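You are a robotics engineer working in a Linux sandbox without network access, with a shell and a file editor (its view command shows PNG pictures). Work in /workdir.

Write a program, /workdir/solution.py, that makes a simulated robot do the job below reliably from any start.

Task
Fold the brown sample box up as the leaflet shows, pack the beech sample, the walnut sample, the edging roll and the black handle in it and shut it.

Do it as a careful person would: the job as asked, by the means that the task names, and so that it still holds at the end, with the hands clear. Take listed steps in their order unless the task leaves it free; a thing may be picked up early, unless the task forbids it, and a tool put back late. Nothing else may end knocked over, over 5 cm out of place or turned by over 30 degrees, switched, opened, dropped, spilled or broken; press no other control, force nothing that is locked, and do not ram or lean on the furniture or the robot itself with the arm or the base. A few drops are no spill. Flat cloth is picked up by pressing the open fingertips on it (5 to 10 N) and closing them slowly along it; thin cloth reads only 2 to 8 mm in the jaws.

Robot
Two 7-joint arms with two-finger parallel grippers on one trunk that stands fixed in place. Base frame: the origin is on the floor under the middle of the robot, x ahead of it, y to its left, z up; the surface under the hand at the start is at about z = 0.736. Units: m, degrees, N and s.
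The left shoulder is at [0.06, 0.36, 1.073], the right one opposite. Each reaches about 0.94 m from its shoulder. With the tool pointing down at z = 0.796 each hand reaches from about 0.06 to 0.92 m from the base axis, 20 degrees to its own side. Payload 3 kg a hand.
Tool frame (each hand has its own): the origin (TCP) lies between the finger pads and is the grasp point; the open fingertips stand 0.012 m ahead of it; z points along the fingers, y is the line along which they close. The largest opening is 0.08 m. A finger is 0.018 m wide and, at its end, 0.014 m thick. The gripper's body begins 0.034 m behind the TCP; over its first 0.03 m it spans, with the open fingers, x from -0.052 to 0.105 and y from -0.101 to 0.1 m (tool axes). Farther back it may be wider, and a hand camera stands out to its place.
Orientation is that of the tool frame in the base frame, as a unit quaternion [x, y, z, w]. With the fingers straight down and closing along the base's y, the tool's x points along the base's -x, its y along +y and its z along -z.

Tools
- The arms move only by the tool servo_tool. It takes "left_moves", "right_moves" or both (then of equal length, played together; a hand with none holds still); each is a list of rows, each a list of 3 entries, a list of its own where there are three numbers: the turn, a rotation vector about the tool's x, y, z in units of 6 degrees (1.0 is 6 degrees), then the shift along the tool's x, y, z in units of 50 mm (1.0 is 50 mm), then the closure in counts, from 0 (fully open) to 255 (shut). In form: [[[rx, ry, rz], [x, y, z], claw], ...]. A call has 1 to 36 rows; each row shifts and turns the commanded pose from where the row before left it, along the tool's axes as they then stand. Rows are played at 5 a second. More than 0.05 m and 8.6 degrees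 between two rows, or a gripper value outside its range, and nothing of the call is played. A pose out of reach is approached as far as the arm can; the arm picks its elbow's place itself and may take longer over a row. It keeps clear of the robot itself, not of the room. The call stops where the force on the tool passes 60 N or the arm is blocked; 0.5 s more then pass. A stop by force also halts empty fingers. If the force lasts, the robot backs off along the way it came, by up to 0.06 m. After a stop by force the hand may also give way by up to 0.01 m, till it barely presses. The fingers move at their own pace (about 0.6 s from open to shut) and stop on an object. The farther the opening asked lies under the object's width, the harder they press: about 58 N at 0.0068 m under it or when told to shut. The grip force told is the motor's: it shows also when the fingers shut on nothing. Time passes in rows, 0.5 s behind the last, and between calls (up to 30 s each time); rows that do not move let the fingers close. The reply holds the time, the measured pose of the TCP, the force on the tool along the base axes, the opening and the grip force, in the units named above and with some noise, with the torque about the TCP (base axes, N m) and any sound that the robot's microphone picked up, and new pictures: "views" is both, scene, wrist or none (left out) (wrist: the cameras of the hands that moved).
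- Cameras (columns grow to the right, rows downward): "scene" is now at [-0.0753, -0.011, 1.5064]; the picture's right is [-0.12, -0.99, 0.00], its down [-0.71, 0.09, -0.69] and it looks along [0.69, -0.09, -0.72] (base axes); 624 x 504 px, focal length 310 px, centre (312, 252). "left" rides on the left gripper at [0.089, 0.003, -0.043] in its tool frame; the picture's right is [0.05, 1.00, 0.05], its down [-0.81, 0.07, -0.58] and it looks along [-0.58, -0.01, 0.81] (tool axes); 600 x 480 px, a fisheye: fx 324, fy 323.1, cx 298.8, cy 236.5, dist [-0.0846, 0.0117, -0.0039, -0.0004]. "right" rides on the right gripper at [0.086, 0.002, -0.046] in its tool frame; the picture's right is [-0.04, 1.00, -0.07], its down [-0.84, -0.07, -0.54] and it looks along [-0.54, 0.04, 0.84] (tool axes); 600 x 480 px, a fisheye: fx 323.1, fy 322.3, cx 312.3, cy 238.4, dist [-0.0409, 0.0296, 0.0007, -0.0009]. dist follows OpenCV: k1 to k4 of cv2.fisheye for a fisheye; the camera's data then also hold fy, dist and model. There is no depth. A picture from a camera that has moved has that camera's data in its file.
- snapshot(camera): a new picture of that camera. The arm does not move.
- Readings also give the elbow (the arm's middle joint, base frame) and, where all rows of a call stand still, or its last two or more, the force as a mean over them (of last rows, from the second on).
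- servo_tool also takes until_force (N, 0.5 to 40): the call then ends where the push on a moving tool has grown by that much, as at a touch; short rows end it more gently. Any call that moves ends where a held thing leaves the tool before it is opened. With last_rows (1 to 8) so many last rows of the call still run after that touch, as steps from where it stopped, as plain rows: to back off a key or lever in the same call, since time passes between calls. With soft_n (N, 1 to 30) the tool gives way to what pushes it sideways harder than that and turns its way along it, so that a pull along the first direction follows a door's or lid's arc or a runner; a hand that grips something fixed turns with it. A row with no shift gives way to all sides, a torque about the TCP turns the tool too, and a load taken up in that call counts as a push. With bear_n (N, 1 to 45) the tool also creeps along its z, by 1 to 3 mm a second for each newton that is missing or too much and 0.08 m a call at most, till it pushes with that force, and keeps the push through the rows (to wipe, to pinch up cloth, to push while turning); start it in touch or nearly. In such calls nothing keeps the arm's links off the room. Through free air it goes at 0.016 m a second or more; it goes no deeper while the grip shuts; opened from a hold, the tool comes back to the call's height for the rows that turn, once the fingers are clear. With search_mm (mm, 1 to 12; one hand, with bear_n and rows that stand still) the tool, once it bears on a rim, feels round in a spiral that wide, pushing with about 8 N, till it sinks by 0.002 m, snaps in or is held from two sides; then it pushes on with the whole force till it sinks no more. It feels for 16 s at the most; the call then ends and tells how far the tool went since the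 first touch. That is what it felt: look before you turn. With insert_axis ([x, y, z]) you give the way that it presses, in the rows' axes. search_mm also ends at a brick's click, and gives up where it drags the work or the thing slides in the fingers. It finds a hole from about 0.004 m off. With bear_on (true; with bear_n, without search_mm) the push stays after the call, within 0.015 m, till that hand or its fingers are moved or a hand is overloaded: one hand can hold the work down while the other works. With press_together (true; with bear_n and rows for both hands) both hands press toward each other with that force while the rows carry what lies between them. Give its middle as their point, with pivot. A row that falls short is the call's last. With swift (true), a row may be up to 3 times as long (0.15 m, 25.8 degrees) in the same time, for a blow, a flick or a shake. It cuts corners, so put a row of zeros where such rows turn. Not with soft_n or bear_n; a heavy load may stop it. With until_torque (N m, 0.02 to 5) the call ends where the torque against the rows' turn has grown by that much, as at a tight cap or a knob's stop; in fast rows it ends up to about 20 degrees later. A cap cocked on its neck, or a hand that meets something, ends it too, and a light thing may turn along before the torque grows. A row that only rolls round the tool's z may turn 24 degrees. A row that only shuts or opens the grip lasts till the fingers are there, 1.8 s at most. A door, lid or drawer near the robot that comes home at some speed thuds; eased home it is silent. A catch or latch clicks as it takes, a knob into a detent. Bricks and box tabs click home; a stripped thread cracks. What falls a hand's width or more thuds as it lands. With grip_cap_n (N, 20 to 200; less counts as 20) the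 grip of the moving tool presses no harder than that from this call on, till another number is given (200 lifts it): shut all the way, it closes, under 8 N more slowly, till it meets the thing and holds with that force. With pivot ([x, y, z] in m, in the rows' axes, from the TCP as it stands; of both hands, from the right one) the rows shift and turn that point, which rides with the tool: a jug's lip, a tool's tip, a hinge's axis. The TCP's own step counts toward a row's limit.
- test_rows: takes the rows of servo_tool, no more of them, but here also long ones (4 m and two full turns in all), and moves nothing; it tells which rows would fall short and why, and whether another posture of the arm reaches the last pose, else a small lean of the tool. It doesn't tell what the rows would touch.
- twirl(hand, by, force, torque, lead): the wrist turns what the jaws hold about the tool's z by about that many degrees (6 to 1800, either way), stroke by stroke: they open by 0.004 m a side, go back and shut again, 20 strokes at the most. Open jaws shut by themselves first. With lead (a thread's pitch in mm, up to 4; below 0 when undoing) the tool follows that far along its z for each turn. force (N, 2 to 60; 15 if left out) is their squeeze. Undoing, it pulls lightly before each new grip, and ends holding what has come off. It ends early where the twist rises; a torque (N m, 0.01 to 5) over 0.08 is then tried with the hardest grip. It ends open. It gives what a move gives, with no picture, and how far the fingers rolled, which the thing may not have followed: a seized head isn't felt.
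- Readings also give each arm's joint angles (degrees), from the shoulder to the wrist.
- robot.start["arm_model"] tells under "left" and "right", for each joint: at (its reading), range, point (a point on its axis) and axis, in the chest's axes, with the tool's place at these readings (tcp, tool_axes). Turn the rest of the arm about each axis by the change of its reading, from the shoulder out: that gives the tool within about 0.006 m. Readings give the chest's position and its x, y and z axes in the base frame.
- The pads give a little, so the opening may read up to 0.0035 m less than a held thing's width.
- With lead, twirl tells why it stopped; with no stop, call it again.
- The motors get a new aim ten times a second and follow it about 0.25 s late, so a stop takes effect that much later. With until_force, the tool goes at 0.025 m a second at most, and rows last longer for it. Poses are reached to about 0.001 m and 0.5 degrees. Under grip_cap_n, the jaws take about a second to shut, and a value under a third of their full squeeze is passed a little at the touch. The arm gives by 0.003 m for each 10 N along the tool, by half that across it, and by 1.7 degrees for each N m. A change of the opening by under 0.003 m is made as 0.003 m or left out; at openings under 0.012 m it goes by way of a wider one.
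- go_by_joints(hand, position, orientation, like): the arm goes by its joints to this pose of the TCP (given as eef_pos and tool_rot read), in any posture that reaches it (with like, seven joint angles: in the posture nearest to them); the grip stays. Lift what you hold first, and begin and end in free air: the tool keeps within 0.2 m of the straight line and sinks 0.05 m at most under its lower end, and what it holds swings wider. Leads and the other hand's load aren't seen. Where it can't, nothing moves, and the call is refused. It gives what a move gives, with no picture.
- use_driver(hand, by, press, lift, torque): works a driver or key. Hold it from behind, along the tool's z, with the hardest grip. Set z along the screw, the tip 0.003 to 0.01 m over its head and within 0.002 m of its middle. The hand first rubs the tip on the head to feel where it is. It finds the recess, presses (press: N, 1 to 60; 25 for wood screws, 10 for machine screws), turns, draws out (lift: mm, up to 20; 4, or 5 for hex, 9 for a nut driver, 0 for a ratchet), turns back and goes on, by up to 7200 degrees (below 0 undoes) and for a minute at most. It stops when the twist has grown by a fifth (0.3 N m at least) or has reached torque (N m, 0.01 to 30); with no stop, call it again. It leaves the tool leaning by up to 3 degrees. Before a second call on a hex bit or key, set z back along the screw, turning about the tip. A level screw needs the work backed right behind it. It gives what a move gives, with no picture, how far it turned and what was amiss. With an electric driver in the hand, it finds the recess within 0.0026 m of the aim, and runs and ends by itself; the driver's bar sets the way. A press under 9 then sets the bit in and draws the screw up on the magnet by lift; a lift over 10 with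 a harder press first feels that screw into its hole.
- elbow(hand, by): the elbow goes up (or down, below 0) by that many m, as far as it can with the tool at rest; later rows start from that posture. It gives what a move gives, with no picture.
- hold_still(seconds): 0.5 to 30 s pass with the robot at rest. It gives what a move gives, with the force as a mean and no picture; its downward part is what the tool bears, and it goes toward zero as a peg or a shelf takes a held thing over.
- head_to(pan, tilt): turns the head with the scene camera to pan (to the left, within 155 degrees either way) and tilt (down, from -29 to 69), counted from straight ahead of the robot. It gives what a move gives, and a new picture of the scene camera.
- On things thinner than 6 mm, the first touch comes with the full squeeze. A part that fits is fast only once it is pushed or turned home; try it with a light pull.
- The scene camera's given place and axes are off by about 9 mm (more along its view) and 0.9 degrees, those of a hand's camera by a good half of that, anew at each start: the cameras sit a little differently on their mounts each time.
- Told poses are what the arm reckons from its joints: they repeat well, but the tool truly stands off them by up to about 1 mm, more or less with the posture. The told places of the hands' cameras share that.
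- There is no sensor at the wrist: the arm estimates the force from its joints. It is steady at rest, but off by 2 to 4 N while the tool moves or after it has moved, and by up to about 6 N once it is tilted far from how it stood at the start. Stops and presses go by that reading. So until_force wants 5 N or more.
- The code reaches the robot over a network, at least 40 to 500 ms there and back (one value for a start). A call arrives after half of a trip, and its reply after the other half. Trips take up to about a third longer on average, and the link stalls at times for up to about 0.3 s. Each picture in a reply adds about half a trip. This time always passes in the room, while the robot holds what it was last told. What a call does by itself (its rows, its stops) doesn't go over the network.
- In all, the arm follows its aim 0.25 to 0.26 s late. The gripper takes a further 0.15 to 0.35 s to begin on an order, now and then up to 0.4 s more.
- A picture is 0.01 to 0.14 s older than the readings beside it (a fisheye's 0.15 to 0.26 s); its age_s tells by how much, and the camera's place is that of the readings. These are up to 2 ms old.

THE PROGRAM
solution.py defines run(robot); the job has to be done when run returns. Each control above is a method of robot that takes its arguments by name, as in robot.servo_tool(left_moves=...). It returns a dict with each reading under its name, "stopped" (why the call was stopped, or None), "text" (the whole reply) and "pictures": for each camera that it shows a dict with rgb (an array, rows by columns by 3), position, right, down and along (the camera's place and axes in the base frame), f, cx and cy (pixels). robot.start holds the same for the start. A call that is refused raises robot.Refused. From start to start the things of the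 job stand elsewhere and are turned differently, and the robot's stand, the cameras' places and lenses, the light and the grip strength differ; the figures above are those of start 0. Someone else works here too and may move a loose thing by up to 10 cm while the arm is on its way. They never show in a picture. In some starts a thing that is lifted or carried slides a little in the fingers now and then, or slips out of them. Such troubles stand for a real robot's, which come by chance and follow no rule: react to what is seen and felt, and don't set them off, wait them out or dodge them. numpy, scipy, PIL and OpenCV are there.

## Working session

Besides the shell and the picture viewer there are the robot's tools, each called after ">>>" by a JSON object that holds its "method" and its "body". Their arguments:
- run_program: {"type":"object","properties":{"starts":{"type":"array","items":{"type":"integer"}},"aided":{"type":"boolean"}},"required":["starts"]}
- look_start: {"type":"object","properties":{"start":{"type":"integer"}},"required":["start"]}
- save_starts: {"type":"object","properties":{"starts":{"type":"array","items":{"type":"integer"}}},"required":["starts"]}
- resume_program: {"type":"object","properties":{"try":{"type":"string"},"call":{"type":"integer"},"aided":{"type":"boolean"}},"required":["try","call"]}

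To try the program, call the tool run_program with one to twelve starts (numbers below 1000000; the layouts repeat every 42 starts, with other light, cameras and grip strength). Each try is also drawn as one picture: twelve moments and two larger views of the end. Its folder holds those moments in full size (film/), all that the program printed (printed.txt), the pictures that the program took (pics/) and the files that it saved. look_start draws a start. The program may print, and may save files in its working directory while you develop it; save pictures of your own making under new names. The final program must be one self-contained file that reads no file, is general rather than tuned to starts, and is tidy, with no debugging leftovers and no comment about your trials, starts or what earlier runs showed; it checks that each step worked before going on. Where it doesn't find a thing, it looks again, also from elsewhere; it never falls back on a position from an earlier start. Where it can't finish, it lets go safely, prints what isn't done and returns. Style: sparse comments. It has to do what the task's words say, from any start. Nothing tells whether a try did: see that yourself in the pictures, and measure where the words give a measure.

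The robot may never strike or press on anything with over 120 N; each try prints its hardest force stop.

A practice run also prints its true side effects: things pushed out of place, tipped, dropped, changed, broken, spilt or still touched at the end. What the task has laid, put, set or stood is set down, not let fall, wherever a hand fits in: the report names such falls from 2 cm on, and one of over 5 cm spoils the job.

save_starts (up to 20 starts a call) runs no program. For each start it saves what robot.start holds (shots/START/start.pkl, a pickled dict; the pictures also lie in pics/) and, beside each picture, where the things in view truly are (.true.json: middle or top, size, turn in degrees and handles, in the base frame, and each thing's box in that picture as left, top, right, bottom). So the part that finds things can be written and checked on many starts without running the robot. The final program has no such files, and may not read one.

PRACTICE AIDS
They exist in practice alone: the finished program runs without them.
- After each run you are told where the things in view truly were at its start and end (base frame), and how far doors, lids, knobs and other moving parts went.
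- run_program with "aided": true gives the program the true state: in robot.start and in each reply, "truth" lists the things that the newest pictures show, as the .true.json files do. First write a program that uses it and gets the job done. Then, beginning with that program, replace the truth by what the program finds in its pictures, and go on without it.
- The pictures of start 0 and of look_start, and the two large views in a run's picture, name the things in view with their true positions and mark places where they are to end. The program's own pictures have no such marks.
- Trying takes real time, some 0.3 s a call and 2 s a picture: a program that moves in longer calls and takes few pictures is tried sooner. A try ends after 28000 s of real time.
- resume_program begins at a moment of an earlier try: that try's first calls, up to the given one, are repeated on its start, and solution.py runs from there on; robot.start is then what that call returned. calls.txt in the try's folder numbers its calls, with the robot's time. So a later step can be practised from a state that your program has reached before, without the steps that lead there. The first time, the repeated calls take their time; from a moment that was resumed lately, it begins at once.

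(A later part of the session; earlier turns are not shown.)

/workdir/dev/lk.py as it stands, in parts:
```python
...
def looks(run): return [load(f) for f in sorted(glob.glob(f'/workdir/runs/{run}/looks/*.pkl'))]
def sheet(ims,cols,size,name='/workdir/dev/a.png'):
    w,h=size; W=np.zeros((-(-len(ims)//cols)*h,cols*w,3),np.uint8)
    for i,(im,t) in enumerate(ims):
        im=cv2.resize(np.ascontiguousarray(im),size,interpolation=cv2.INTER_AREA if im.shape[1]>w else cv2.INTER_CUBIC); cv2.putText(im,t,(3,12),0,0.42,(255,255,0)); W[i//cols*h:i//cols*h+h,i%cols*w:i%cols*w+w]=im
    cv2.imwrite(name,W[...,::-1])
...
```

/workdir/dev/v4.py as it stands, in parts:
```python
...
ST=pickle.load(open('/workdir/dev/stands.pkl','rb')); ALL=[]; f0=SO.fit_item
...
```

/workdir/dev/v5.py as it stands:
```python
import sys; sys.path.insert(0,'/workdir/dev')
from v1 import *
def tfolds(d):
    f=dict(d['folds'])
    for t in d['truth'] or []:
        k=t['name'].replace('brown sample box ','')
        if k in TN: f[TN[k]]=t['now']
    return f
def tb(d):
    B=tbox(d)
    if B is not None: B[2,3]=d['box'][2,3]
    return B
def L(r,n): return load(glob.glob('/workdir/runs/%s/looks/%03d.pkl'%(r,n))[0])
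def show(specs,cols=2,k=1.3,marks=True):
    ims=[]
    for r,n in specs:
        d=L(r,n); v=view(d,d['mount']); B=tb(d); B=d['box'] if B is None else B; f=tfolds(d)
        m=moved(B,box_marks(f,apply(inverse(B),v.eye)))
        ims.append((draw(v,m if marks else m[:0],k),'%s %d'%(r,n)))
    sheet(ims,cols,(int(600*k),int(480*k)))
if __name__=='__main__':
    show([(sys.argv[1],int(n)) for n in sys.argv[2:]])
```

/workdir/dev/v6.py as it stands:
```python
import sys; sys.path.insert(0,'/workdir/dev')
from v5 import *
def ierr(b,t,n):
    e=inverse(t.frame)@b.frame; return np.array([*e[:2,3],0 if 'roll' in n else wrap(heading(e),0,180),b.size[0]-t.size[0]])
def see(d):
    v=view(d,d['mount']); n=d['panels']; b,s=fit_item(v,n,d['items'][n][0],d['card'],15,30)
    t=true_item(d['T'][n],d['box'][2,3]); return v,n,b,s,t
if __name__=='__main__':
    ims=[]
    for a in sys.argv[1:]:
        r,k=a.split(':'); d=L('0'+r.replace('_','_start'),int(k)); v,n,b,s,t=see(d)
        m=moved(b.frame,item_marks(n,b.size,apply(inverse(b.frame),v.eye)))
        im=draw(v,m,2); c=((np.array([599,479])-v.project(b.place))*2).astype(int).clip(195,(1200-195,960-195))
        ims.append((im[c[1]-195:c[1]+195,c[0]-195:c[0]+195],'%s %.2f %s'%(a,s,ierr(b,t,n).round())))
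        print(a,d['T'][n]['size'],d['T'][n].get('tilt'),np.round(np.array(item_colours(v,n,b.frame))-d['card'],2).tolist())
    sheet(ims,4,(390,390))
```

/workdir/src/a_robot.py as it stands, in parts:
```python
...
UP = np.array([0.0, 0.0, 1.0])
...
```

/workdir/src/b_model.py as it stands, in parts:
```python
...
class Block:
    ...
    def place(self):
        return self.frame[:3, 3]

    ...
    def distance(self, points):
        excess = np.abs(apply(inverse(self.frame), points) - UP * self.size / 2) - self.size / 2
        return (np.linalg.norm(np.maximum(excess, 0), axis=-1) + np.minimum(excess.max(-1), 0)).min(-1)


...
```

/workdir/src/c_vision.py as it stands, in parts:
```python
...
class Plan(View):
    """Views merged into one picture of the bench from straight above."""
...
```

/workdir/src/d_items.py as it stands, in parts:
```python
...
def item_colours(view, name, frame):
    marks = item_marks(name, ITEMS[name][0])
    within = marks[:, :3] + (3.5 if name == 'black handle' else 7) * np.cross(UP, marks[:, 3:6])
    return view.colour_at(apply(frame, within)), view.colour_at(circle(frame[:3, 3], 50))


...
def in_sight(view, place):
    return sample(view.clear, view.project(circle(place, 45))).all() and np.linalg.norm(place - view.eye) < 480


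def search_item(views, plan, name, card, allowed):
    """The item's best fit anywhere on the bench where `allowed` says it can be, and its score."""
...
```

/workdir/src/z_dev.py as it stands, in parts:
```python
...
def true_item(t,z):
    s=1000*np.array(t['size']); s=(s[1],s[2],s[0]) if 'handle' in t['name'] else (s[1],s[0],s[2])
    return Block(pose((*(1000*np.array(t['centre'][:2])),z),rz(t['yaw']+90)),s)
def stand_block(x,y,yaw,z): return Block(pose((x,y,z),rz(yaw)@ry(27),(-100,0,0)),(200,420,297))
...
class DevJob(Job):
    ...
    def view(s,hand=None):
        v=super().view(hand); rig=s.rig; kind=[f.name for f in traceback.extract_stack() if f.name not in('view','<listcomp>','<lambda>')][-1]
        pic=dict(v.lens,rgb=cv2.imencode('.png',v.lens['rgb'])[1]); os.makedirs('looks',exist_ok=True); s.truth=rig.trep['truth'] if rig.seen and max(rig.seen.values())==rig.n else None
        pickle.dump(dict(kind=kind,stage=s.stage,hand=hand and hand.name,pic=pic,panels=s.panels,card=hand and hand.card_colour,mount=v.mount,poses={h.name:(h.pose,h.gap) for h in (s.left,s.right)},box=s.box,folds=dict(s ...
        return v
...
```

>>> {"method": "run_program", "body": {"starts": [43,46,47,50,52,56,59,65,66,67], "aided": true}}

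```text
start 43: the program ran to its end; ended at 1156 s after 628 calls; force stops 0; side effects: none; picture: runs/057_start43/film.png
truly, at the start (base frame, m): brown sample box middle [0.561, 0.126, 0.74], turned 78.0 degrees; beech sample middle [0.806, 0.046, 0.748], turned 2.0 degrees; brown sample box inside top [0.56, 0.127, 0.741], turned 78.0 degrees; walnut sample middle [0.561, -0.17, 0.748], turned 31.0 degrees; edging roll middle [0.692, -0.074, 0.749], turned -14.0 degrees; black handle middle [0.825, -0.092, 0.744], turned -87.0 degrees; aerial coupler middle [0.554, -0.499, 0.757], turned -89.0 degrees; large grommet cover middle [0.624, -0.51, 0.756], turned -89.0 degrees; large grommet middle [0.709, -0.509, 0.753], turned -89.0 degrees; brown sample box right side middle [0.584, 0.235, 0.74], turned to 0.0 degrees (shut 90.0, open 0.0); brown sample box right front ear middle [0.689, 0.213, 0.74], turned to -0.0 degrees (shut 90.0, open 0.0); brown sample box right back ear middle [0.48, 0.256, 0.74], turned to 0.0 degrees (shut 90.0, open 0.0); brown sample box front wall middle [0.665, 0.105, 0.74], turned to -0.0 degrees (shut 90.0, open 0.0); brown sample box wall top middle [0.693, 0.099, 0.74], turned to -0.0 degrees (shut 90.0, open 0.0); brown sample box left front ear middle [0.644, -0.004, 0.74], turned to -0.0 degrees (shut 90.0, open 0.0); brown sample box inner wall middle [0.72, 0.094, 0.74], turned to -0.0 degrees (shut 90.0, open 0.0)
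truly, at the end (base frame, m): brown sample box middle [0.546, 0.065, 0.74], turned 10.0 degrees; beech sample middle [0.522, 0.102, 0.751], turned 13.0 degrees; walnut sample middle [0.56, 0.039, 0.751], turned 25.0 degrees; edging roll middle [0.592, 0.096, 0.752], turned -47.0 degrees; black handle middle [0.492, 0.033, 0.747], turned 94.0 degrees; aerial coupler middle [0.554, -0.499, 0.757], turned -89.0 degrees; large grommet cover middle [0.624, -0.51, 0.756], turned -89.0 degrees; large grommet middle [0.709, -0.509, 0.753], turned -89.0 degrees
truly, parts that move: brown sample box right side turns from 90 (shut) to 0 (open) degrees: 0 at the start, 0 to 149.8 on the way, 89.6 at the end; brown sample box right front ear turns from 90 (shut) to 0 (open) degrees: -0 at the start, -40.7 to 149.9 on the way, 89.6 at the end; brown sample box right back ear turns from 90 (shut) to 0 (open) degrees: 0 at the start, -40.7 to 152.4 on the way, 89.4 at the end; brown sample box front wall turns from 90 (shut) to 0 (open) degrees: -0 at the start, -0.2 to 91.1 on the way, 89.4 at the end; brown sample box wall top turns from 90 (shut) to 0 (open) degrees: -0 at the start, -0 to 98.1 on the way, 87 at the end; brown sample box left front ear turns from 90 (shut) to 0 (open) degrees: -0 at the start, -57.8 to 152.5 on the way, 89.6 at the end; brown sample box inner wall turns from 90 (shut) to 0 (open) degrees: -0 at the start, -0 to 110.9 on the way, 92.1 at the end; brown sample box right lid wing turns from 90 (shut) to 0 (open) degrees: 0 at the start, 0 to 154.6 on the way, 91.3 at the end

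start 46: the program ran to its end; ended at 980 s after 530 calls; force stops 0; side effects: none; picture: runs/057_start46/film.png
truly, at the start (base frame, m): brown sample box middle [0.558, 0.116, 0.736], turned 1.0 degrees; beech sample middle [0.639, -0.237, 0.744], turned 51.0 degrees; brown sample box inside top [0.558, 0.118, 0.738], turned 1.0 degrees; walnut sample middle [0.686, -0.139, 0.744], turned 39.0 degrees; edging roll middle [0.759, -0.167, 0.744], turned 74.0 degrees; black handle middle [0.851, -0.031, 0.741], turned -106.0 degrees; brown sample box back wall middle [0.555, 0.222, 0.736], turned to -0.0 degrees (shut 90.0, open 0.0); brown sample box left back ear middle [0.444, 0.22, 0.736], turned to 0.0 degrees (shut 90.0, open 0.0); brown sample box right back ear middle [0.666, 0.224, 0.736], turned to 0.0 degrees (shut 90.0, open 0.0); brown sample box left side middle [0.446, 0.114, 0.736], turned to 0.0 degrees (shut 90.0, open 0.0); brown sample box lid middle [0.553, 0.323, 0.736], turned to 0.0 degrees (shut 90.0, open 0.0); brown sample box right side middle [0.669, 0.118, 0.736], turned to 0.0 degrees (shut 90.0, open 0.0); brown sample box left lid wing middle [0.452, 0.324, 0.736], turned to 0.0 degrees (shut 90.0, open 0.0); brown sample box right lid wing middle [0.654, 0.329, 0.736], turned to 0.0 degrees (shut 90.0, open 0.0); brown sample box front wall middle [0.56, 0.01, 0.736], turned to -0.0 degrees (shut 90.0, open 0.0); brown sample box left front ear middle [0.449, 0.006, 0.736], turned to -0.0 degrees (shut 90.0, open 0.0)
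truly, at the end (base frame, m): brown sample box middle [0.545, 0.065, 0.736], turned 9.0 degrees; aerial coupler middle [0.544, -0.498, 0.754], turned -87.0 degrees; large grommet cover middle [0.615, -0.507, 0.753], turned -87.0 degrees; large grommet middle [0.7, -0.502, 0.75], turned -87.0 degrees
truly, parts that move: brown sample box back wall turns from 90 (shut) to 0 (open) degrees: -0 at the start, -2 to 90.5 on the way, 87.4 at the end; brown sample box left back ear turns from 90 (shut) to 0 (open) degrees: 0 at the start, -51.2 to 153.1 on the way, 89.4 at the end; brown sample box right back ear turns from 90 (shut) to 0 (open) degrees: 0 at the start, -47.6 to 152.9 on the way, 89.4 at the end; brown sample box left side turns from 90 (shut) to 0 (open) degrees: 0 at the start, 0 to 152.5 on the way, 90.4 at the end; brown sample box lid turns from 90 (shut) to 0 (open) degrees: 0 at the start, -0.8 to 91.9 on the way, 91.9 at the end; brown sample box right side turns from 90 (shut) to 0 (open) degrees: 0 at the start, 0 to 151.5 on the way, 90.1 at the end; brown sample box left lid wing turns from 90 (shut) to 0 (open) degrees: 0 at the start, 0 to 155.7 on the way, 91.9 at the end; brown sample box right lid wing turns from 90 (shut) to 0 (open) degrees: 0 at the start, 0 to 155.6 on the way, 91.6 at the end

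start 47: the program ran to its end; ended at 1045 s after 562 calls; force stops 0; side effects: none; picture: runs/057_start47/film.png
truly, at the start (base frame, m): brown sample box middle [0.589, 0.085, 0.745], turned 146.0 degrees; beech sample middle [0.687, -0.238, 0.753], turned 99.0 degrees; brown sample box inside top [0.589, 0.084, 0.747], turned 146.0 degrees; walnut sample middle [0.804, -0.152, 0.753], turned -75.0 degrees; edging roll middle [0.631, -0.322, 0.754], turned -63.0 degrees; black handle middle [0.743, -0.37, 0.75], turned 132.0 degrees; brown sample box front wall middle [0.65, 0.173, 0.745], turned to -0.0 degrees (shut 90.0, open 0.0); brown sample box wall top middle [0.665, 0.196, 0.745], turned to -0.0 degrees (shut 90.0, open 0.0); brown sample box right side middle [0.498, 0.148, 0.745], turned to 0.0 degrees (shut 90.0, open 0.0); brown sample box right front ear middle [0.559, 0.236, 0.745], turned to -0.0 degrees (shut 90.0, open 0.0); brown sample box inner wall middle [0.681, 0.218, 0.745], turned to 0.0 degrees (shut 90.0, open 0.0); brown sample box left side middle [0.681, 0.022, 0.745], turned to 0.0 degrees (shut 90.0, open 0.0); brown sample box left front ear middle [0.742, 0.111, 0.745], turned to -0.0 degrees (shut 90.0, open 0.0); brown sample box back wall middle [0.529, -0.003, 0.745], turned to -0.0 degrees (shut 90.0, open 0.0); brown sample box right back ear middle [0.438, 0.06, 0.745], turned to 0.0 degrees (shut 90.0, open 0.0); brown sample box left lid wing middle [0.554, -0.146, 0.745], turned to 0.0 degrees (shut 90.0, open 0.0)
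truly, at the end (base frame, m): brown sample box middle [0.545, 0.066, 0.745], turned 10.0 degrees; edging roll middle [0.591, 0.095, 0.757], turned -117.0 degrees; black handle middle [0.501, 0.038, 0.753], turned 111.0 degrees; aerial coupler middle [0.522, -0.567, 0.762], turned -95.0 degrees; large grommet cover middle [0.591, -0.585, 0.761], turned -95.0 degrees; large grommet middle [0.675, -0.592, 0.758], turned -95.0 degrees
truly, parts that move: brown sample box front wall turns from 90 (shut) to 0 (open) degrees: -0 at the start, -1 to 90.8 on the way, 89.4 at the end; brown sample box wall top turns from 90 (shut) to 0 (open) degrees: -0 at the start, -1.4 to 97.6 on the way, 86.8 at the end; brown sample box right side turns from 90 (shut) to 0 (open) degrees: 0 at the start, 0 to 154.1 on the way, 90.1 at the end; brown sample box right front ear turns from 90 (shut) to 0 (open) degrees: -0 at the start, -56.8 to 147.1 on the way, 89.6 at the end; brown sample box inner wall turns from 90 (shut) to 0 (open) degrees: 0 at the start, -1.5 to 109.2 on the way, 92.3 at the end; brown sample box left side turns from 90 (shut) to 0 (open) degrees: 0 at the start, 0 to 151.1 on the way, 89.1 at the end; brown sample box left front ear turns from 90 (shut) to 0 (open) degrees: -0 at the start, -45.8 to 148 on the way, 89.6 at the end; brown sample box back wall turns from 90 (shut) to 0 (open) degrees: -0 at the start, -2 to 90.5 on the way, 88.2 at the end

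start 50: the program ran to its end; ended at 1190 s after 605 calls; force stops 1, the hardest at 60 N; side effects: none; picture: runs/057_start50/film.png
truly, at the start (base frame, m): brown sample box middle [0.557, 0.146, 0.74], turned -15.0 degrees; beech sample middle [0.469, -0.069, 0.748], turned -36.0 degrees; brown sample box inside top [0.558, 0.148, 0.741], turned -15.0 degrees; walnut sample middle [0.768, 0.041, 0.748], turned 175.0 degrees; edging roll middle [0.647, -0.162, 0.748], turned 7.0 degrees; black handle middle [0.862, -0.009, 0.744], turned 60.0 degrees; brown sample box back wall middle [0.585, 0.248, 0.74], turned to -0.0 degrees (shut 90.0, open 0.0); brown sample box left back ear middle [0.478, 0.277, 0.74], turned to 0.0 degrees (shut 90.0, open 0.0); brown sample box lid middle [0.612, 0.346, 0.74], turned to 0.0 degrees (shut 90.0, open 0.0); brown sample box left lid wing middle [0.516, 0.376, 0.74], turned to 0.0 degrees (shut 90.0, open 0.0); brown sample box left side middle [0.45, 0.176, 0.74], turned to 0.0 degrees (shut 90.0, open 0.0); brown sample box right back ear middle [0.692, 0.218, 0.74], turned to 0.0 degrees (shut 90.0, open 0.0); brown sample box right lid wing middle [0.71, 0.322, 0.74], turned to 0.0 degrees (shut 90.0, open 0.0); brown sample box right side middle [0.664, 0.116, 0.74], turned to 0.0 degrees (shut 90.0, open 0.0); brown sample box lid flap middle [0.638, 0.439, 0.74], turned to 0.0 degrees (shut 90.0, open 0.0); brown sample box inner wall middle [0.514, -0.01, 0.74], turned to 0.0 degrees (shut 90.0, open 0.0)
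truly, at the end (base frame, m): brown sample box middle [0.543, 0.065, 0.74], turned 10.0 degrees; aerial coupler middle [0.499, -0.431, 0.757], turned -91.0 degrees; large grommet cover middle [0.569, -0.444, 0.756], turned -91.0 degrees; large grommet middle [0.654, -0.445, 0.753], turned -91.0 degrees
truly, parts that move: brown sample box back wall turns from 90 (shut) to 0 (open) degrees: -0 at the start, -1.9 to 90.5 on the way, 87.4 at the end; brown sample box left back ear turns from 90 (shut) to 0 (open) degrees: 0 at the start, -40.2 to 152.7 on the way, 89.4 at the end; brown sample box lid turns from 90 (shut) to 0 (open) degrees: 0 at the start, -0.8 to 91.7 on the way, 91.7 at the end; brown sample box left lid wing turns from 90 (shut) to 0 (open) degrees: 0 at the start, 0 to 154.5 on the way, 91.5 at the end; brown sample box left side turns from 90 (shut) to 0 (open) degrees: 0 at the start, 0 to 149.6 on the way, 90 at the end; brown sample box right back ear turns from 90 (shut) to 0 (open) degrees: 0 at the start, -44.2 to 152.8 on the way, 89.4 at the end; brown sample box right lid wing turns from 90 (shut) to 0 (open) degrees: 0 at the start, 0 to 154.8 on the way, 91.5 at the end; brown sample box right side turns from 90 (shut) to 0 (open) degrees: 0 at the start, 0 to 150.6 on the way, 90 at the end

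start 52: the program ran to its end; ended at 936 s after 537 calls; force stops 0; side effects: none; picture: runs/057_start52/film.png
truly, at the start (base frame, m): brown sample box middle [0.609, 0.01, 0.744], turned -3.0 degrees; beech sample middle [0.834, -0.131, 0.751], turned 177.0 degrees; brown sample box inside top [0.609, 0.011, 0.746], turned -3.0 degrees; walnut sample middle [0.712, -0.248, 0.751], turned 11.0 degrees; edging roll middle [0.826, -0.275, 0.752], turned -170.0 degrees; black handle middle [0.582, -0.337, 0.749], turned 31.0 degrees; brown sample box left back ear middle [0.504, 0.121, 0.744], turned to 0.0 degrees (shut 90.0, open 0.0); brown sample box left side middle [0.498, 0.016, 0.744], turned to 0.0 degrees (shut 90.0, open 0.0); brown sample box back wall middle [0.615, 0.116, 0.744], turned to -0.0 degrees (shut 90.0, open 0.0); brown sample box left lid wing middle [0.52, 0.225, 0.744], turned to 0.0 degrees (shut 90.0, open 0.0); aerial coupler middle [0.579, -0.578, 0.761], turned -85.0 degrees; brown sample box left front ear middle [0.493, -0.092, 0.744], turned to -0.0 degrees (shut 90.0, open 0.0); brown sample box lid middle [0.621, 0.217, 0.744], turned to 0.0 degrees (shut 90.0, open 0.0); large grommet cover middle [0.65, -0.584, 0.76], turned -85.0 degrees; brown sample box front wall middle [0.604, -0.097, 0.744], turned to -0.0 degrees (shut 90.0, open 0.0); brown sample box wall top middle [0.602, -0.124, 0.744], turned to -0.0 degrees (shut 90.0, open 0.0)
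truly, at the end (base frame, m): aerial coupler middle [0.579, -0.578, 0.761], turned -85.0 degrees; large grommet cover middle [0.65, -0.584, 0.76], turned -85.0 degrees; large grommet middle [0.734, -0.576, 0.757], turned -85.0 degrees
truly, parts that move: brown sample box left back ear turns from 90 (shut) to 0 (open) degrees: 0 at the start, -51.4 to 154.6 on the way, 89.4 at the end; brown sample box left side turns from 90 (shut) to 0 (open) degrees: 0 at the start, 0 to 152.6 on the way, 89.5 at the end; brown sample box back wall turns from 90 (shut) to 0 (open) degrees: -0 at the start, -2 to 90.5 on the way, 87.4 at the end; brown sample box left lid wing turns from 90 (shut) to 0 (open) degrees: 0 at the start, 0 to 158 on the way, 92.5 at the end; brown sample box left front ear turns from 90 (shut) to 0 (open) degrees: -0 at the start, -51.4 to 148.6 on the way, 89.6 at the end; brown sample box lid turns from 90 (shut) to 0 (open) degrees: 0 at the start, -0.8 to 92.3 on the way, 92.3 at the end; brown sample box front wall turns from 90 (shut) to 0 (open) degrees: -0 at the start, -1.1 to 90.8 on the way, 89.4 at the end; brown sample box wall top turns from 90 (shut) to 0 (open) degrees: -0 at the start, -1.5 to 97.8 on the way, 85 at the end

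start 56: the program ran to its end; ended at 625 s after 408 calls; force stops 0; side effects: none; picture: runs/057_start56/film.png
truly, at the start (base frame, m): brown sample box middle [0.605, 0.275, 0.741], turned -17.0 degrees; beech sample middle [0.696, -0.026, 0.748], turned 70.0 degrees; brown sample box inside top [0.606, 0.277, 0.742], turned -17.0 degrees; walnut sample middle [0.761, -0.179, 0.748], turned -12.0 degrees; edging roll middle [0.525, -0.026, 0.749], turned -10.0 degrees; black handle middle [0.844, 0.087, 0.745], turned -67.0 degrees; brown sample box left side middle [0.499, 0.308, 0.741], turned to 0.0 degrees (shut 90.0, open 0.0); brown sample box left back ear middle [0.53, 0.409, 0.741], turned to 0.0 degrees (shut 90.0, open 0.0); brown sample box left front ear middle [0.468, 0.205, 0.741], turned to -0.0 degrees (shut 90.0, open 0.0); brown sample box back wall middle [0.636, 0.377, 0.741], turned to -0.0 degrees (shut 90.0, open 0.0); brown sample box front wall middle [0.574, 0.173, 0.741], turned to -0.0 degrees (shut 90.0, open 0.0); brown sample box wall top middle [0.566, 0.147, 0.741], turned to -0.0 degrees (shut 90.0, open 0.0); brown sample box left lid wing middle [0.57, 0.506, 0.741], turned to 0.0 degrees (shut 90.0, open 0.0); brown sample box inner wall middle [0.558, 0.121, 0.741], turned to 0.0 degrees (shut 90.0, open 0.0); aerial coupler middle [0.571, -0.398, 0.758], turned -84.0 degrees; large grommet cover middle [0.642, -0.403, 0.757], turned -84.0 degrees
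truly, at the end (base frame, m): brown sample box middle [0.605, 0.275, 0.741], turned -17.0 degrees; beech sample middle [0.681, -0.111, 0.748], turned 91.0 degrees; brown sample box inside top [0.606, 0.277, 0.743], turned -17.0 degrees; walnut sample middle [0.761, -0.179, 0.748], turned -12.0 degrees; edging roll middle [0.56, -0.125, 0.749], turned 2.0 degrees; black handle middle [0.844, 0.087, 0.745], turned -67.0 degrees; brown sample box left lid wing middle [0.57, 0.506, 0.741], turned to 0.0 degrees (shut 90.0, open 0.0); brown sample box left back ear middle [0.53, 0.409, 0.741], turned to 0.0 degrees (shut 90.0, open 0.0); aerial coupler middle [0.571, -0.398, 0.758], turned -84.0 degrees; large grommet cover middle [0.642, -0.403, 0.757], turned -84.0 degrees; brown sample box lid middle [0.666, 0.473, 0.741], turned to 0.0 degrees (shut 90.0, open 0.0); brown sample box lid flap middle [0.694, 0.566, 0.741], turned to 0.0 degrees (shut 90.0, open 0.0); brown sample box left side middle [0.499, 0.308, 0.741], turned to 0.0 degrees (shut 90.0, open 0.0); brown sample box back wall middle [0.636, 0.377, 0.741], turned to -0.0 degrees (shut 90.0, open 0.0); large grommet middle [0.726, -0.394, 0.754], turned -84.0 degrees; brown sample box right lid wing middle [0.763, 0.447, 0.741], turned to 0.0 degrees (shut 90.0, open 0.0)
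truly, parts that move: brown sample box left side turns from 90 (shut) to 0 (open) degrees: 0 at the start, 0 to 0 on the way, 0 at the end; brown sample box left back ear turns from 90 (shut) to 0 (open) degrees: 0 at the start, 0 to 0 on the way, 0 at the end; brown sample box left front ear turns from 90 (shut) to 0 (open) degrees: -0 at the start, -0 to -0 on the way, 0 at the end; brown sample box back wall turns from 90 (shut) to 0 (open) degrees: -0 at the start, -0 to -0 on the way, -0 at the end; brown sample box front wall turns from 90 (shut) to 0 (open) degrees: -0 at the start, -0 to -0 on the way, 0 at the end; brown sample box wall top turns from 90 (shut) to 0 (open) degrees: -0 at the start, -0 to -0 on the way, -0 at the end; brown sample box left lid wing turns from 90 (shut) to 0 (open) degrees: 0 at the start, 0 to 0 on the way, 0 at the end; brown sample box inner wall turns from 90 (shut) to 0 (open) degrees: 0 at the start, 0 to 0 on the way, -0 at the end

start 59: the program ran to its end; ended at 1159 s after 618 calls; force stops 0; side effects: none; picture: runs/057_start59/film.png
truly, at the start (base frame, m): brown sample box middle [0.679, 0.168, 0.735], turned -12.0 degrees; beech sample middle [0.839, 0.009, 0.743], turned 121.0 degrees; brown sample box inside top [0.68, 0.17, 0.737], turned -12.0 degrees; walnut sample middle [0.799, -0.207, 0.743], turned 139.0 degrees; edging roll middle [0.731, -0.054, 0.744], turned 22.0 degrees; black handle middle [0.525, -0.099, 0.739], turned -45.0 degrees; brown sample box left side middle [0.571, 0.192, 0.735], turned to 0.0 degrees (shut 90.0, open 0.0); brown sample box left back ear middle [0.593, 0.295, 0.735], turned to 0.0 degrees (shut 90.0, open 0.0); brown sample box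 back wall middle [0.702, 0.272, 0.735], turned to -0.0 degrees (shut 90.0, open 0.0); brown sample box left front ear middle [0.548, 0.087, 0.735], turned to -0.0 degrees (shut 90.0, open 0.0); brown sample box front wall middle [0.657, 0.065, 0.735], turned to -0.0 degrees (shut 90.0, open 0.0); brown sample box wall top middle [0.651, 0.037, 0.735], turned to -0.0 degrees (shut 90.0, open 0.0); brown sample box left lid wing middle [0.626, 0.395, 0.735], turned to 0.0 degrees (shut 90.0, open 0.0); brown sample box inner wall middle [0.645, 0.011, 0.735], turned to 0.0 degrees (shut 90.0, open 0.0); brown sample box right side middle [0.788, 0.145, 0.735], turned to 0.0 degrees (shut 90.0, open 0.0); brown sample box lid middle [0.723, 0.371, 0.735], turned to 0.0 degrees (shut 90.0, open 0.0)
truly, at the end (base frame, m): brown sample box middle [0.546, 0.068, 0.735], turned 10.0 degrees; aerial coupler middle [0.637, -0.47, 0.752], turned -84.0 degrees; large grommet cover middle [0.708, -0.475, 0.751], turned -84.0 degrees; large grommet middle [0.793, -0.465, 0.748], turned -84.0 degrees
truly, parts that move: brown sample box left side turns from 90 (shut) to 0 (open) degrees: 0 at the start, 0 to 152.3 on the way, 89.8 at the end; brown sample box left back ear turns from 90 (shut) to 0 (open) degrees: 0 at the start, -50.3 to 154.2 on the way, 89.4 at the end; brown sample box back wall turns from 90 (shut) to 0 (open) degrees: -0 at the start, -1.9 to 90.6 on the way, 87.3 at the end; brown sample box left front ear turns from 90 (shut) to 0 (open) degrees: -0 at the start, -50.4 to 147.8 on the way, 89.6 at the end; brown sample box front wall turns from 90 (shut) to 0 (open) degrees: -0 at the start, -0 to 91 on the way, 89.4 at the end; brown sample box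 wall top turns from 90 (shut) to 0 (open) degrees: -0 at the start, -0 to 97.4 on the way, 93.2 at the end; brown sample box left lid wing turns from 90 (shut) to 0 (open) degrees: 0 at the start, 0 to 156 on the way, 92.2 at the end; brown sample box inner wall turns from 90 (shut) to 0 (open) degrees: 0 at the start, 0 to 110.9 on the way, 86 at the end

start 65: the program ran to its end; ended at 1123 s after 677 calls; force stops 0; side effects: none; picture: runs/057_start65/film.png
truly, at the start (base frame, m): brown sample box middle [0.71, 0.0, 0.74], turned -14.0 degrees; beech sample middle [0.531, -0.37, 0.748], turned 174.0 degrees; brown sample box inside top [0.711, 0.002, 0.742], turned -14.0 degrees; walnut sample middle [0.707, -0.427, 0.748], turned 120.0 degrees; edging roll middle [0.775, -0.346, 0.749], turned 97.0 degrees; black handle middle [0.628, -0.273, 0.744], turned 62.0 degrees; aerial coupler middle [0.572, -0.65, 0.757], turned -92.0 degrees; large grommet cover middle [0.642, -0.665, 0.756], turned -92.0 degrees; brown sample box left side middle [0.603, 0.028, 0.74], turned to 0.0 degrees (shut 90.0, open 0.0); large grommet middle [0.726, -0.668, 0.753], turned -92.0 degrees; brown sample box left front ear middle [0.576, -0.076, 0.74], turned to -0.0 degrees (shut 90.0, open 0.0); brown sample box left back ear middle [0.629, 0.13, 0.74], turned to 0.0 degrees (shut 90.0, open 0.0); brown sample box inner wall middle [0.67, -0.156, 0.74], turned to 0.0 degrees (shut 90.0, open 0.0)
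truly, at the end (base frame, m): brown sample box middle [0.547, 0.066, 0.74], turned 10.0 degrees; aerial coupler middle [0.572, -0.65, 0.757], turned -92.0 degrees; large grommet cover middle [0.642, -0.665, 0.756], turned -92.0 degrees; large grommet middle [0.726, -0.668, 0.753], turned -92.0 degrees
truly, parts that move: brown sample box left side turns from 90 (shut) to 0 (open) degrees: 0 at the start, 0 to 151.6 on the way, 90.3 at the end; brown sample box left front ear turns from 90 (shut) to 0 (open) degrees: -0 at the start, -47.7 to 146.2 on the way, 89.6 at the end; brown sample box left back ear turns from 90 (shut) to 0 (open) degrees: 0 at the start, -47.7 to 153.6 on the way, 89.4 at the end; brown sample box inner wall turns from 90 (shut) to 0 (open) degrees: 0 at the start, 0 to 110.9 on the way, 87.5 at the end; brown sample box back wall turns from 90 (shut) to 0 (open) degrees: -0 at the start, -1.9 to 90.5 on the way, 87.4 at the end; brown sample box lid turns from 90 (shut) to 0 (open) degrees: 0 at the start, -0.7 to 92.4 on the way, 92.4 at the end; brown sample box left lid wing turns from 90 (shut) to 0 (open) degrees: 0 at the start, 0 to 155.3 on the way, 91.5 at the end; brown sample box right lid wing turns from 90 (shut) to 0 (open) degrees: 0 at the start, 0 to 155.2 on the way, 91.7 at the end

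start 66: the program ran to its end; ended at 1128 s after 619 calls; force stops 0; side effects: none; picture: runs/057_start66/film.png
truly, at the start (base frame, m): brown sample box middle [0.614, 0.277, 0.74], turned -3.0 degrees; beech sample middle [0.753, 0.001, 0.747], turned -169.0 degrees; brown sample box inside top [0.614, 0.279, 0.742], turned -3.0 degrees; walnut sample middle [0.867, -0.044, 0.747], turned -135.0 degrees; edging roll middle [0.494, 0.027, 0.748], turned 172.0 degrees; black handle middle [0.623, -0.176, 0.745], turned 14.0 degrees; brown sample box left side middle [0.503, 0.283, 0.74], turned to 0.0 degrees (shut 90.0, open 0.0); brown sample box left back ear middle [0.509, 0.389, 0.74], turned to 0.0 degrees (shut 90.0, open 0.0); brown sample box left front ear middle [0.497, 0.176, 0.74], turned to -0.0 degrees (shut 90.0, open 0.0); brown sample box back wall middle [0.62, 0.383, 0.74], turned to -0.0 degrees (shut 90.0, open 0.0); brown sample box left lid wing middle [0.525, 0.493, 0.74], turned to 0.0 degrees (shut 90.0, open 0.0); brown sample box front wall middle [0.608, 0.171, 0.74], turned to -0.0 degrees (shut 90.0, open 0.0); brown sample box wall top middle [0.607, 0.143, 0.74], turned to -0.0 degrees (shut 90.0, open 0.0); brown sample box inner wall middle [0.605, 0.116, 0.74], turned to 0.0 degrees (shut 90.0, open 0.0); brown sample box lid middle [0.626, 0.484, 0.74], turned to 0.0 degrees (shut 90.0, open 0.0); large grommet middle [0.65, -0.387, 0.753], turned -94.0 degrees
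truly, at the end (base frame, m): brown sample box middle [0.545, 0.066, 0.74], turned 10.0 degrees; edging roll middle [0.592, 0.096, 0.751], turned 161.0 degrees; black handle middle [0.492, 0.034, 0.748], turned 92.0 degrees; aerial coupler middle [0.496, -0.364, 0.757], turned -94.0 degrees; large grommet cover middle [0.565, -0.381, 0.756], turned -94.0 degrees; large grommet middle [0.65, -0.387, 0.753], turned -94.0 degrees
truly, parts that move: brown sample box left side turns from 90 (shut) to 0 (open) degrees: 0 at the start, 0 to 153.7 on the way, 90.1 at the end; brown sample box left back ear turns from 90 (shut) to 0 (open) degrees: 0 at the start, -55.3 to 154.1 on the way, 89.4 at the end; brown sample box left front ear turns from 90 (shut) to 0 (open) degrees: -0 at the start, -55.4 to 149.2 on the way, 89.6 at the end; brown sample box back wall turns from 90 (shut) to 0 (open) degrees: -0 at the start, -1.9 to 90.5 on the way, 87.4 at the end; brown sample box left lid wing turns from 90 (shut) to 0 (open) degrees: 0 at the start, 0 to 157.5 on the way, 92.3 at the end; brown sample box front wall turns from 90 (shut) to 0 (open) degrees: -0 at the start, -4.9 to 90.8 on the way, 89.4 at the end; brown sample box wall top turns from 90 (shut) to 0 (open) degrees: -0 at the start, -2 to 97.5 on the way, 87.1 at the end; brown sample box inner wall turns from 90 (shut) to 0 (open) degrees: 0 at the start, -1.5 to 109 on the way, 92.1 at the end

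start 67: the program ran to its end; ended at 983 s after 585 calls; force stops 0; side effects: none; picture: runs/057_start67/film.png
truly, at the start (base frame, m): brown sample box middle [0.663, 0.19, 0.738], turned -3.0 degrees; beech sample middle [0.528, -0.047, 0.745], turned -48.0 degrees; brown sample box inside top [0.663, 0.192, 0.739], turned -3.0 degrees; walnut sample middle [0.661, -0.295, 0.745], turned 111.0 degrees; edging roll middle [0.784, -0.119, 0.745], turned -170.0 degrees; black handle middle [0.597, -0.173, 0.742], turned -88.0 degrees; brown sample box left front ear middle [0.546, 0.089, 0.738], turned to -0.0 degrees (shut 90.0, open 0.0); brown sample box left side middle [0.552, 0.196, 0.738], turned to 0.0 degrees (shut 90.0, open 0.0); brown sample box front wall middle [0.657, 0.084, 0.738], turned to -0.0 degrees (shut 90.0, open 0.0); brown sample box wall top middle [0.655, 0.056, 0.738], turned to -0.0 degrees (shut 90.0, open 0.0); aerial coupler middle [0.535, -0.51, 0.755], turned -86.0 degrees; large grommet cover middle [0.606, -0.517, 0.754], turned -86.0 degrees; brown sample box left back ear middle [0.558, 0.302, 0.738], turned to 0.0 degrees (shut 90.0, open 0.0); brown sample box inner wall middle [0.654, 0.029, 0.738], turned to 0.0 degrees (shut 90.0, open 0.0); large grommet middle [0.691, -0.511, 0.751], turned -86.0 degrees; brown sample box back wall middle [0.668, 0.296, 0.738], turned to -0.0 degrees (shut 90.0, open 0.0)
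truly, at the end (base frame, m): brown sample box middle [0.547, 0.066, 0.738], turned 10.0 degrees; aerial coupler middle [0.535, -0.51, 0.755], turned -86.0 degrees; large grommet cover middle [0.606, -0.517, 0.754], turned -86.0 degrees; large grommet middle [0.691, -0.511, 0.751], turned -86.0 degrees
truly, parts that move: brown sample box left front ear turns from 90 (shut) to 0 (open) degrees: -0 at the start, -57.8 to 147.9 on the way, 89.6 at the end; brown sample box left side turns from 90 (shut) to 0 (open) degrees: 0 at the start, 0 to 154.4 on the way, 90.1 at the end; brown sample box front wall turns from 90 (shut) to 0 (open) degrees: -0 at the start, -0 to 90.9 on the way, 89.4 at the end; brown sample box wall top turns from 90 (shut) to 0 (open) degrees: -0 at the start, -0 to 97.8 on the way, 87.7 at the end; brown sample box left back ear turns from 90 (shut) to 0 (open) degrees: 0 at the start, -57.8 to 154.2 on the way, 89.4 at the end; brown sample box inner wall turns from 90 (shut) to 0 (open) degrees: 0 at the start, 0 to 112.6 on the way, 91.5 at the end; brown sample box back wall turns from 90 (shut) to 0 (open) degrees: -0 at the start, -2 to 90.5 on the way, 87.3 at the end; brown sample box left lid wing turns from 90 (shut) to 0 (open) degrees: 0 at the start, 0 to 157.9 on the way, 93 at the end
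```

```bash
cd /workdir; dev/p 10 | grep -v "^real" | tr '\n' ' ' | sed 's/  ! [0-9]* heard: click, click//g; s/\[[0-9]* c[0-9]*\] //g; s/stopped in row [0-9]* (\(.\)[a-z]* hand): the force on the tool changed by as much\?/\1/g; s/== /\n/g; s/   */ | /g'
```

```text
057_start43: [0 c42 0.86 z 0.5 [0.9 0.1 0.1]] | ! 53 STOP stopped in row 3 (right hand): the held thing left the tool; the comma | FAILED 53 a move was stopped: stopped in row 3 (right hand): the held thing left the tool; the commanded pose is now the measured one | ! 124 STOP r | ! 491 STOP stopped in row 5 (right hand): the held thing left the tool; the comma | FAILED 491 a move was stopped: stopped in row 5 (right hand): the held thing left the tool; the commanded pose is now the measured one | ! 543 STOP r | clutter 0.023 [17 c628 lid=90/92] | 
057_start46: [0 c41 0.91 z 0.1 [-0.1 -0.6 -0. ]] | clutter 0.013 [17 c530 lid=89/92] | 
057_start47: [0 c43 0.90 z 0.3 [-0.4 -0.7 -0. ]] | [10 c332 wing+=88/93] [11 c374 flap=54/60] | ! 454 STOP stopped in row 8 (right hand): the held thing left the tool; the comma | FAILED 454 a move was stopped: stopped in row 8 (right hand): the held thing left the tool; the commanded pose is now the measured one | ! 472 edging roll not seen | ! 472 see edging roll err [ -15.2 -149.8] 0 | ! 560 look err [0.9 5.4 0. ] 0.59 | clutter 0.025 [17 c562 lid=90/90] | 
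057_start50: [0 c42 0.84 z 0.6 [-0.8 -1.4 | 0.1]] | ! 115 look err [-1.1 -3.5 -0.1] 0.88 | [8 c324 grips(7, 308)] | ! 380 STOP stopped in row 4 (left hand): the force on the tool passed its limit a | FAILED 380 a move was stopped: stopped in row 4 (left hand): the force on the tool passed its limit at 60 N (the readings are from after the stop); the commanded pose is now the measured one | clutter 0.021 [17 c605 lid=90/92] | 
057_start52: [0 c43 0.89 z 0.2 [ 0.3 -1.2 -0.1]] | [10 c352 wing+=88/93] | clutter 0.021 [17 c537 lid=90/92] | 
057_start56: [0 c44 0.91 z 1.1 [ 0.2 -0.4 -0. ]] | ! 93 black handle not seen | ! 99 black handle not seen | ! 117 black handle not seen | ! 140 black handle not seen | ! 149 black handle not seen | ! 158 black handle not seen | FAILED 159 the black handle could not be taken | ! 179 black handle not seen | ! 185 black handle not seen | ! 207 black handle not seen | ! 216 black handle not seen | ! 225 black handle not seen | ! 234 black handle not seen | FAILED 235 the black handle could not be taken | ! 252 black handle not seen | ! 271 black handle not seen | ! 293 black handle not seen | ! 302 black handle not seen | ! 311 black handle not seen | ! 320 black handle not seen | FAILED 321 the black handle could not be taken | ! 342 black handle not seen | ! 351 black handle not seen | ! 360 black handle not seen | ! 369 black handle not seen | ! 375 black handle not seen | ! 396 black handle not seen | FAILED 397 the black handle could not be taken | FAILED the black handle could not be taken | 
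057_start59: [0 c43 0.86 z -0.3 [-0.6 -0.3 | 0.1]] | ! 75 STOP stopped in row 4 (right hand): the held thing left the tool; the comma | FAILED 75 a move was stopped: stopped in row 4 (right hand): the held thing left the tool; the commanded pose is now the measured one | ! 93 edging roll not seen | ! 93 see edging roll err [35.2 23.2] 0 [2 c182 arms(21, 170)] | clutter 0.016 [17 c618 lid=89/92] | 
057_start65: | ! 42 missing ['walnut sample'] | ! 42 search beech sample err [ 38.2 182. ] -53 | ! 52 missing ['walnut sample'] | ! 61 missing ['walnut sample'] | FAILED 61 the walnut sample was not found | ! 92 STOP l | ! 117 missing ['walnut sample'] | ! 117 search beech sample err [ 37.7 181.4] -55 | ! 127 missing ['walnut sample'] | ! 136 missing ['walnut sample'] | FAILED 136 the walnut sample was not found | ! 167 STOP l [0 c191 0.92 z -0.1 [-0.5 -0.4 | 0. ]] | 209 box moved [-48.2 | 29.2] -0.4 | [10 c492 wing+=86/92] | ! 569 STOP r | clutter 0.025 [17 c677 lid=90/92] | 
057_start66: [0 c43 0.83 z 0.1 [-0.4 -1.8 -0. ]] | ! 510 STOP stopped in row 5 (right hand): the held thing left the tool; the comma | FAILED 510 a move was stopped: stopped in row 5 (right hand): the held thing left the tool; the commanded pose is now the measured one | ! 528 edging roll not seen | ! 528 see edging roll err [ 49.6 -34. ] 0 | ! 579 STOP r | clutter 0.019 [17 c619 lid=89/92] | 
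057_start67: [0 c44 0.81 z 0.0 [ 0.6 -1.1 -0.1]] | ! 56 STOP stopped in row 6 (right hand): the held thing left the tool; the comma | FAILED 56 a move was stopped: stopped in row 6 (right hand): the held thing left the tool; the commanded pose is now the measured one | ! 76 beech sample not seen | ! 76 see beech sample err [40.7 39. ] 22 | [9 c370 wing-=88/94] [12 c461 back=36/42] | ! 583 look err [0.5 4.7 0.2] 0.58 | clutter 0.029 [17 c585 lid=90/92] | 
```

```bash
cd /workdir && dev/t 57_50 372 381; python3 dev/v6.py 57_56:90 57_56:93 57_56:99 57_56:117 | cut -c1-200; python3 - <<'E'
import sys; sys.path.insert(0,'/workdir/dev')
from v4 import *
a=cv2.imread('/workdir/dev/a.png')
L=looks('057_start65'); d=[d for d in L if d['n']==46 or d['n']==45][0]; B=d['box']
V=[view(e,d['mount']) for e in L if e['hand']=='right' and e['n']<=42]; plan=Plan(V,B[2,3]); card=d['card']
st=stand_block(*ST[23],B[2,3])
b,s=search_item(V,plan,'beech sample',card,lambda p:st.distance([p+8*UP])>4)
print([(bb.place[:2].round().tolist(),round(sc,2)) for bb,sc in ALL])
t=true_item(d['T']['beech sample'],B[2,3])
for v in V:
    if in_sight(v,t.place): b,s=f0(v,'beech sample',t.frame,card); print(round(s,2),np.round(np.array(item_colours(v,'beech sample',b.frame))-card,2).tolist(),e0(v,'beech sample',b))
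sheet([(v.lens['rgb'][::-1,::-1],'') for v in V[-4:]],4,(390,312)); cv2.imwrite('/workdir/dev/a.png',np.r_[a,cv2.imread('/workdir/dev/a.png')])
E
```

```text
372 touch
373 touch r:e 0.0 -1.0 3.6 r:F 1 1 8
374 hold side-=92 box 0 -2 1 y-0 t0 r:e 0.9 -2.6 14.3 r:F -1 7 30
375 hold r:e 0.5 -4.6 15.6
376 travel
377 lever
378 lever l:e -0.5 -0.5 1.5 l:F 1 0 5
379 lever
380 lever l:e 3.4 -0.1 1.4 r:F -0 1 3
381 stand_back snaps t750 l:e 0.0 0.0 0.0
57_56:90 [0.012, 0.077, 0.019] 90 [[-1.090000033378601, -0.10999999940395355, -0.25], [-0.8899999856948853, 0.029999999329447746, -0.23999999463558197]]
57_56:93 [0.012, 0.077, 0.019] 90 [[-0.9800000190734863, -0.05000000074505806, -0.20000000298023224], [-0.9900000095367432, 0.019999999552965164, -0.25]]
57_56:99 [0.012, 0.077, 0.019] 90 [[-1.190000057220459, -0.10999999940395355, -0.23999999463558197], [-0.9800000190734863, 0.029999999329447746, -0.25]]
57_56:117 [0.012, 0.077, 0.019] 90 [[-1.100000023841858, -0.10999999940395355, -0.25], [-0.8899999856948853, 0.029999999329447746, -0.25]]
[([530.0, -370.0], np.float64(0.57)), ([708.0, -427.0], np.float64(0.55)), ([325.0, -72.0], np.float64(-0.07)), ([538.0, -362.0], np.float64(0.34)), ([830.0, 66.0], np.float64(0.02)), ([830.0, 65.0], np.float64(0.04)), ([698.0, -426.0], np.float64(0.25)), ([708.0, -437.0], np.float64(0.32)), ([538.0, -362.0], np.float64(0.34)), ([632.0, 122.0], np.float64(0.14)), ([629.0, 118.0], np.float64(0.24)), ([540.0, -366.0], np.float64(0.28))]
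0.58 [[0.44999998807907104, -0.10000000149011612, -0.07000000029802322], [-0.25, 0.029999999329447746, -0.20999999344348907]] 0.1339188662534101
```

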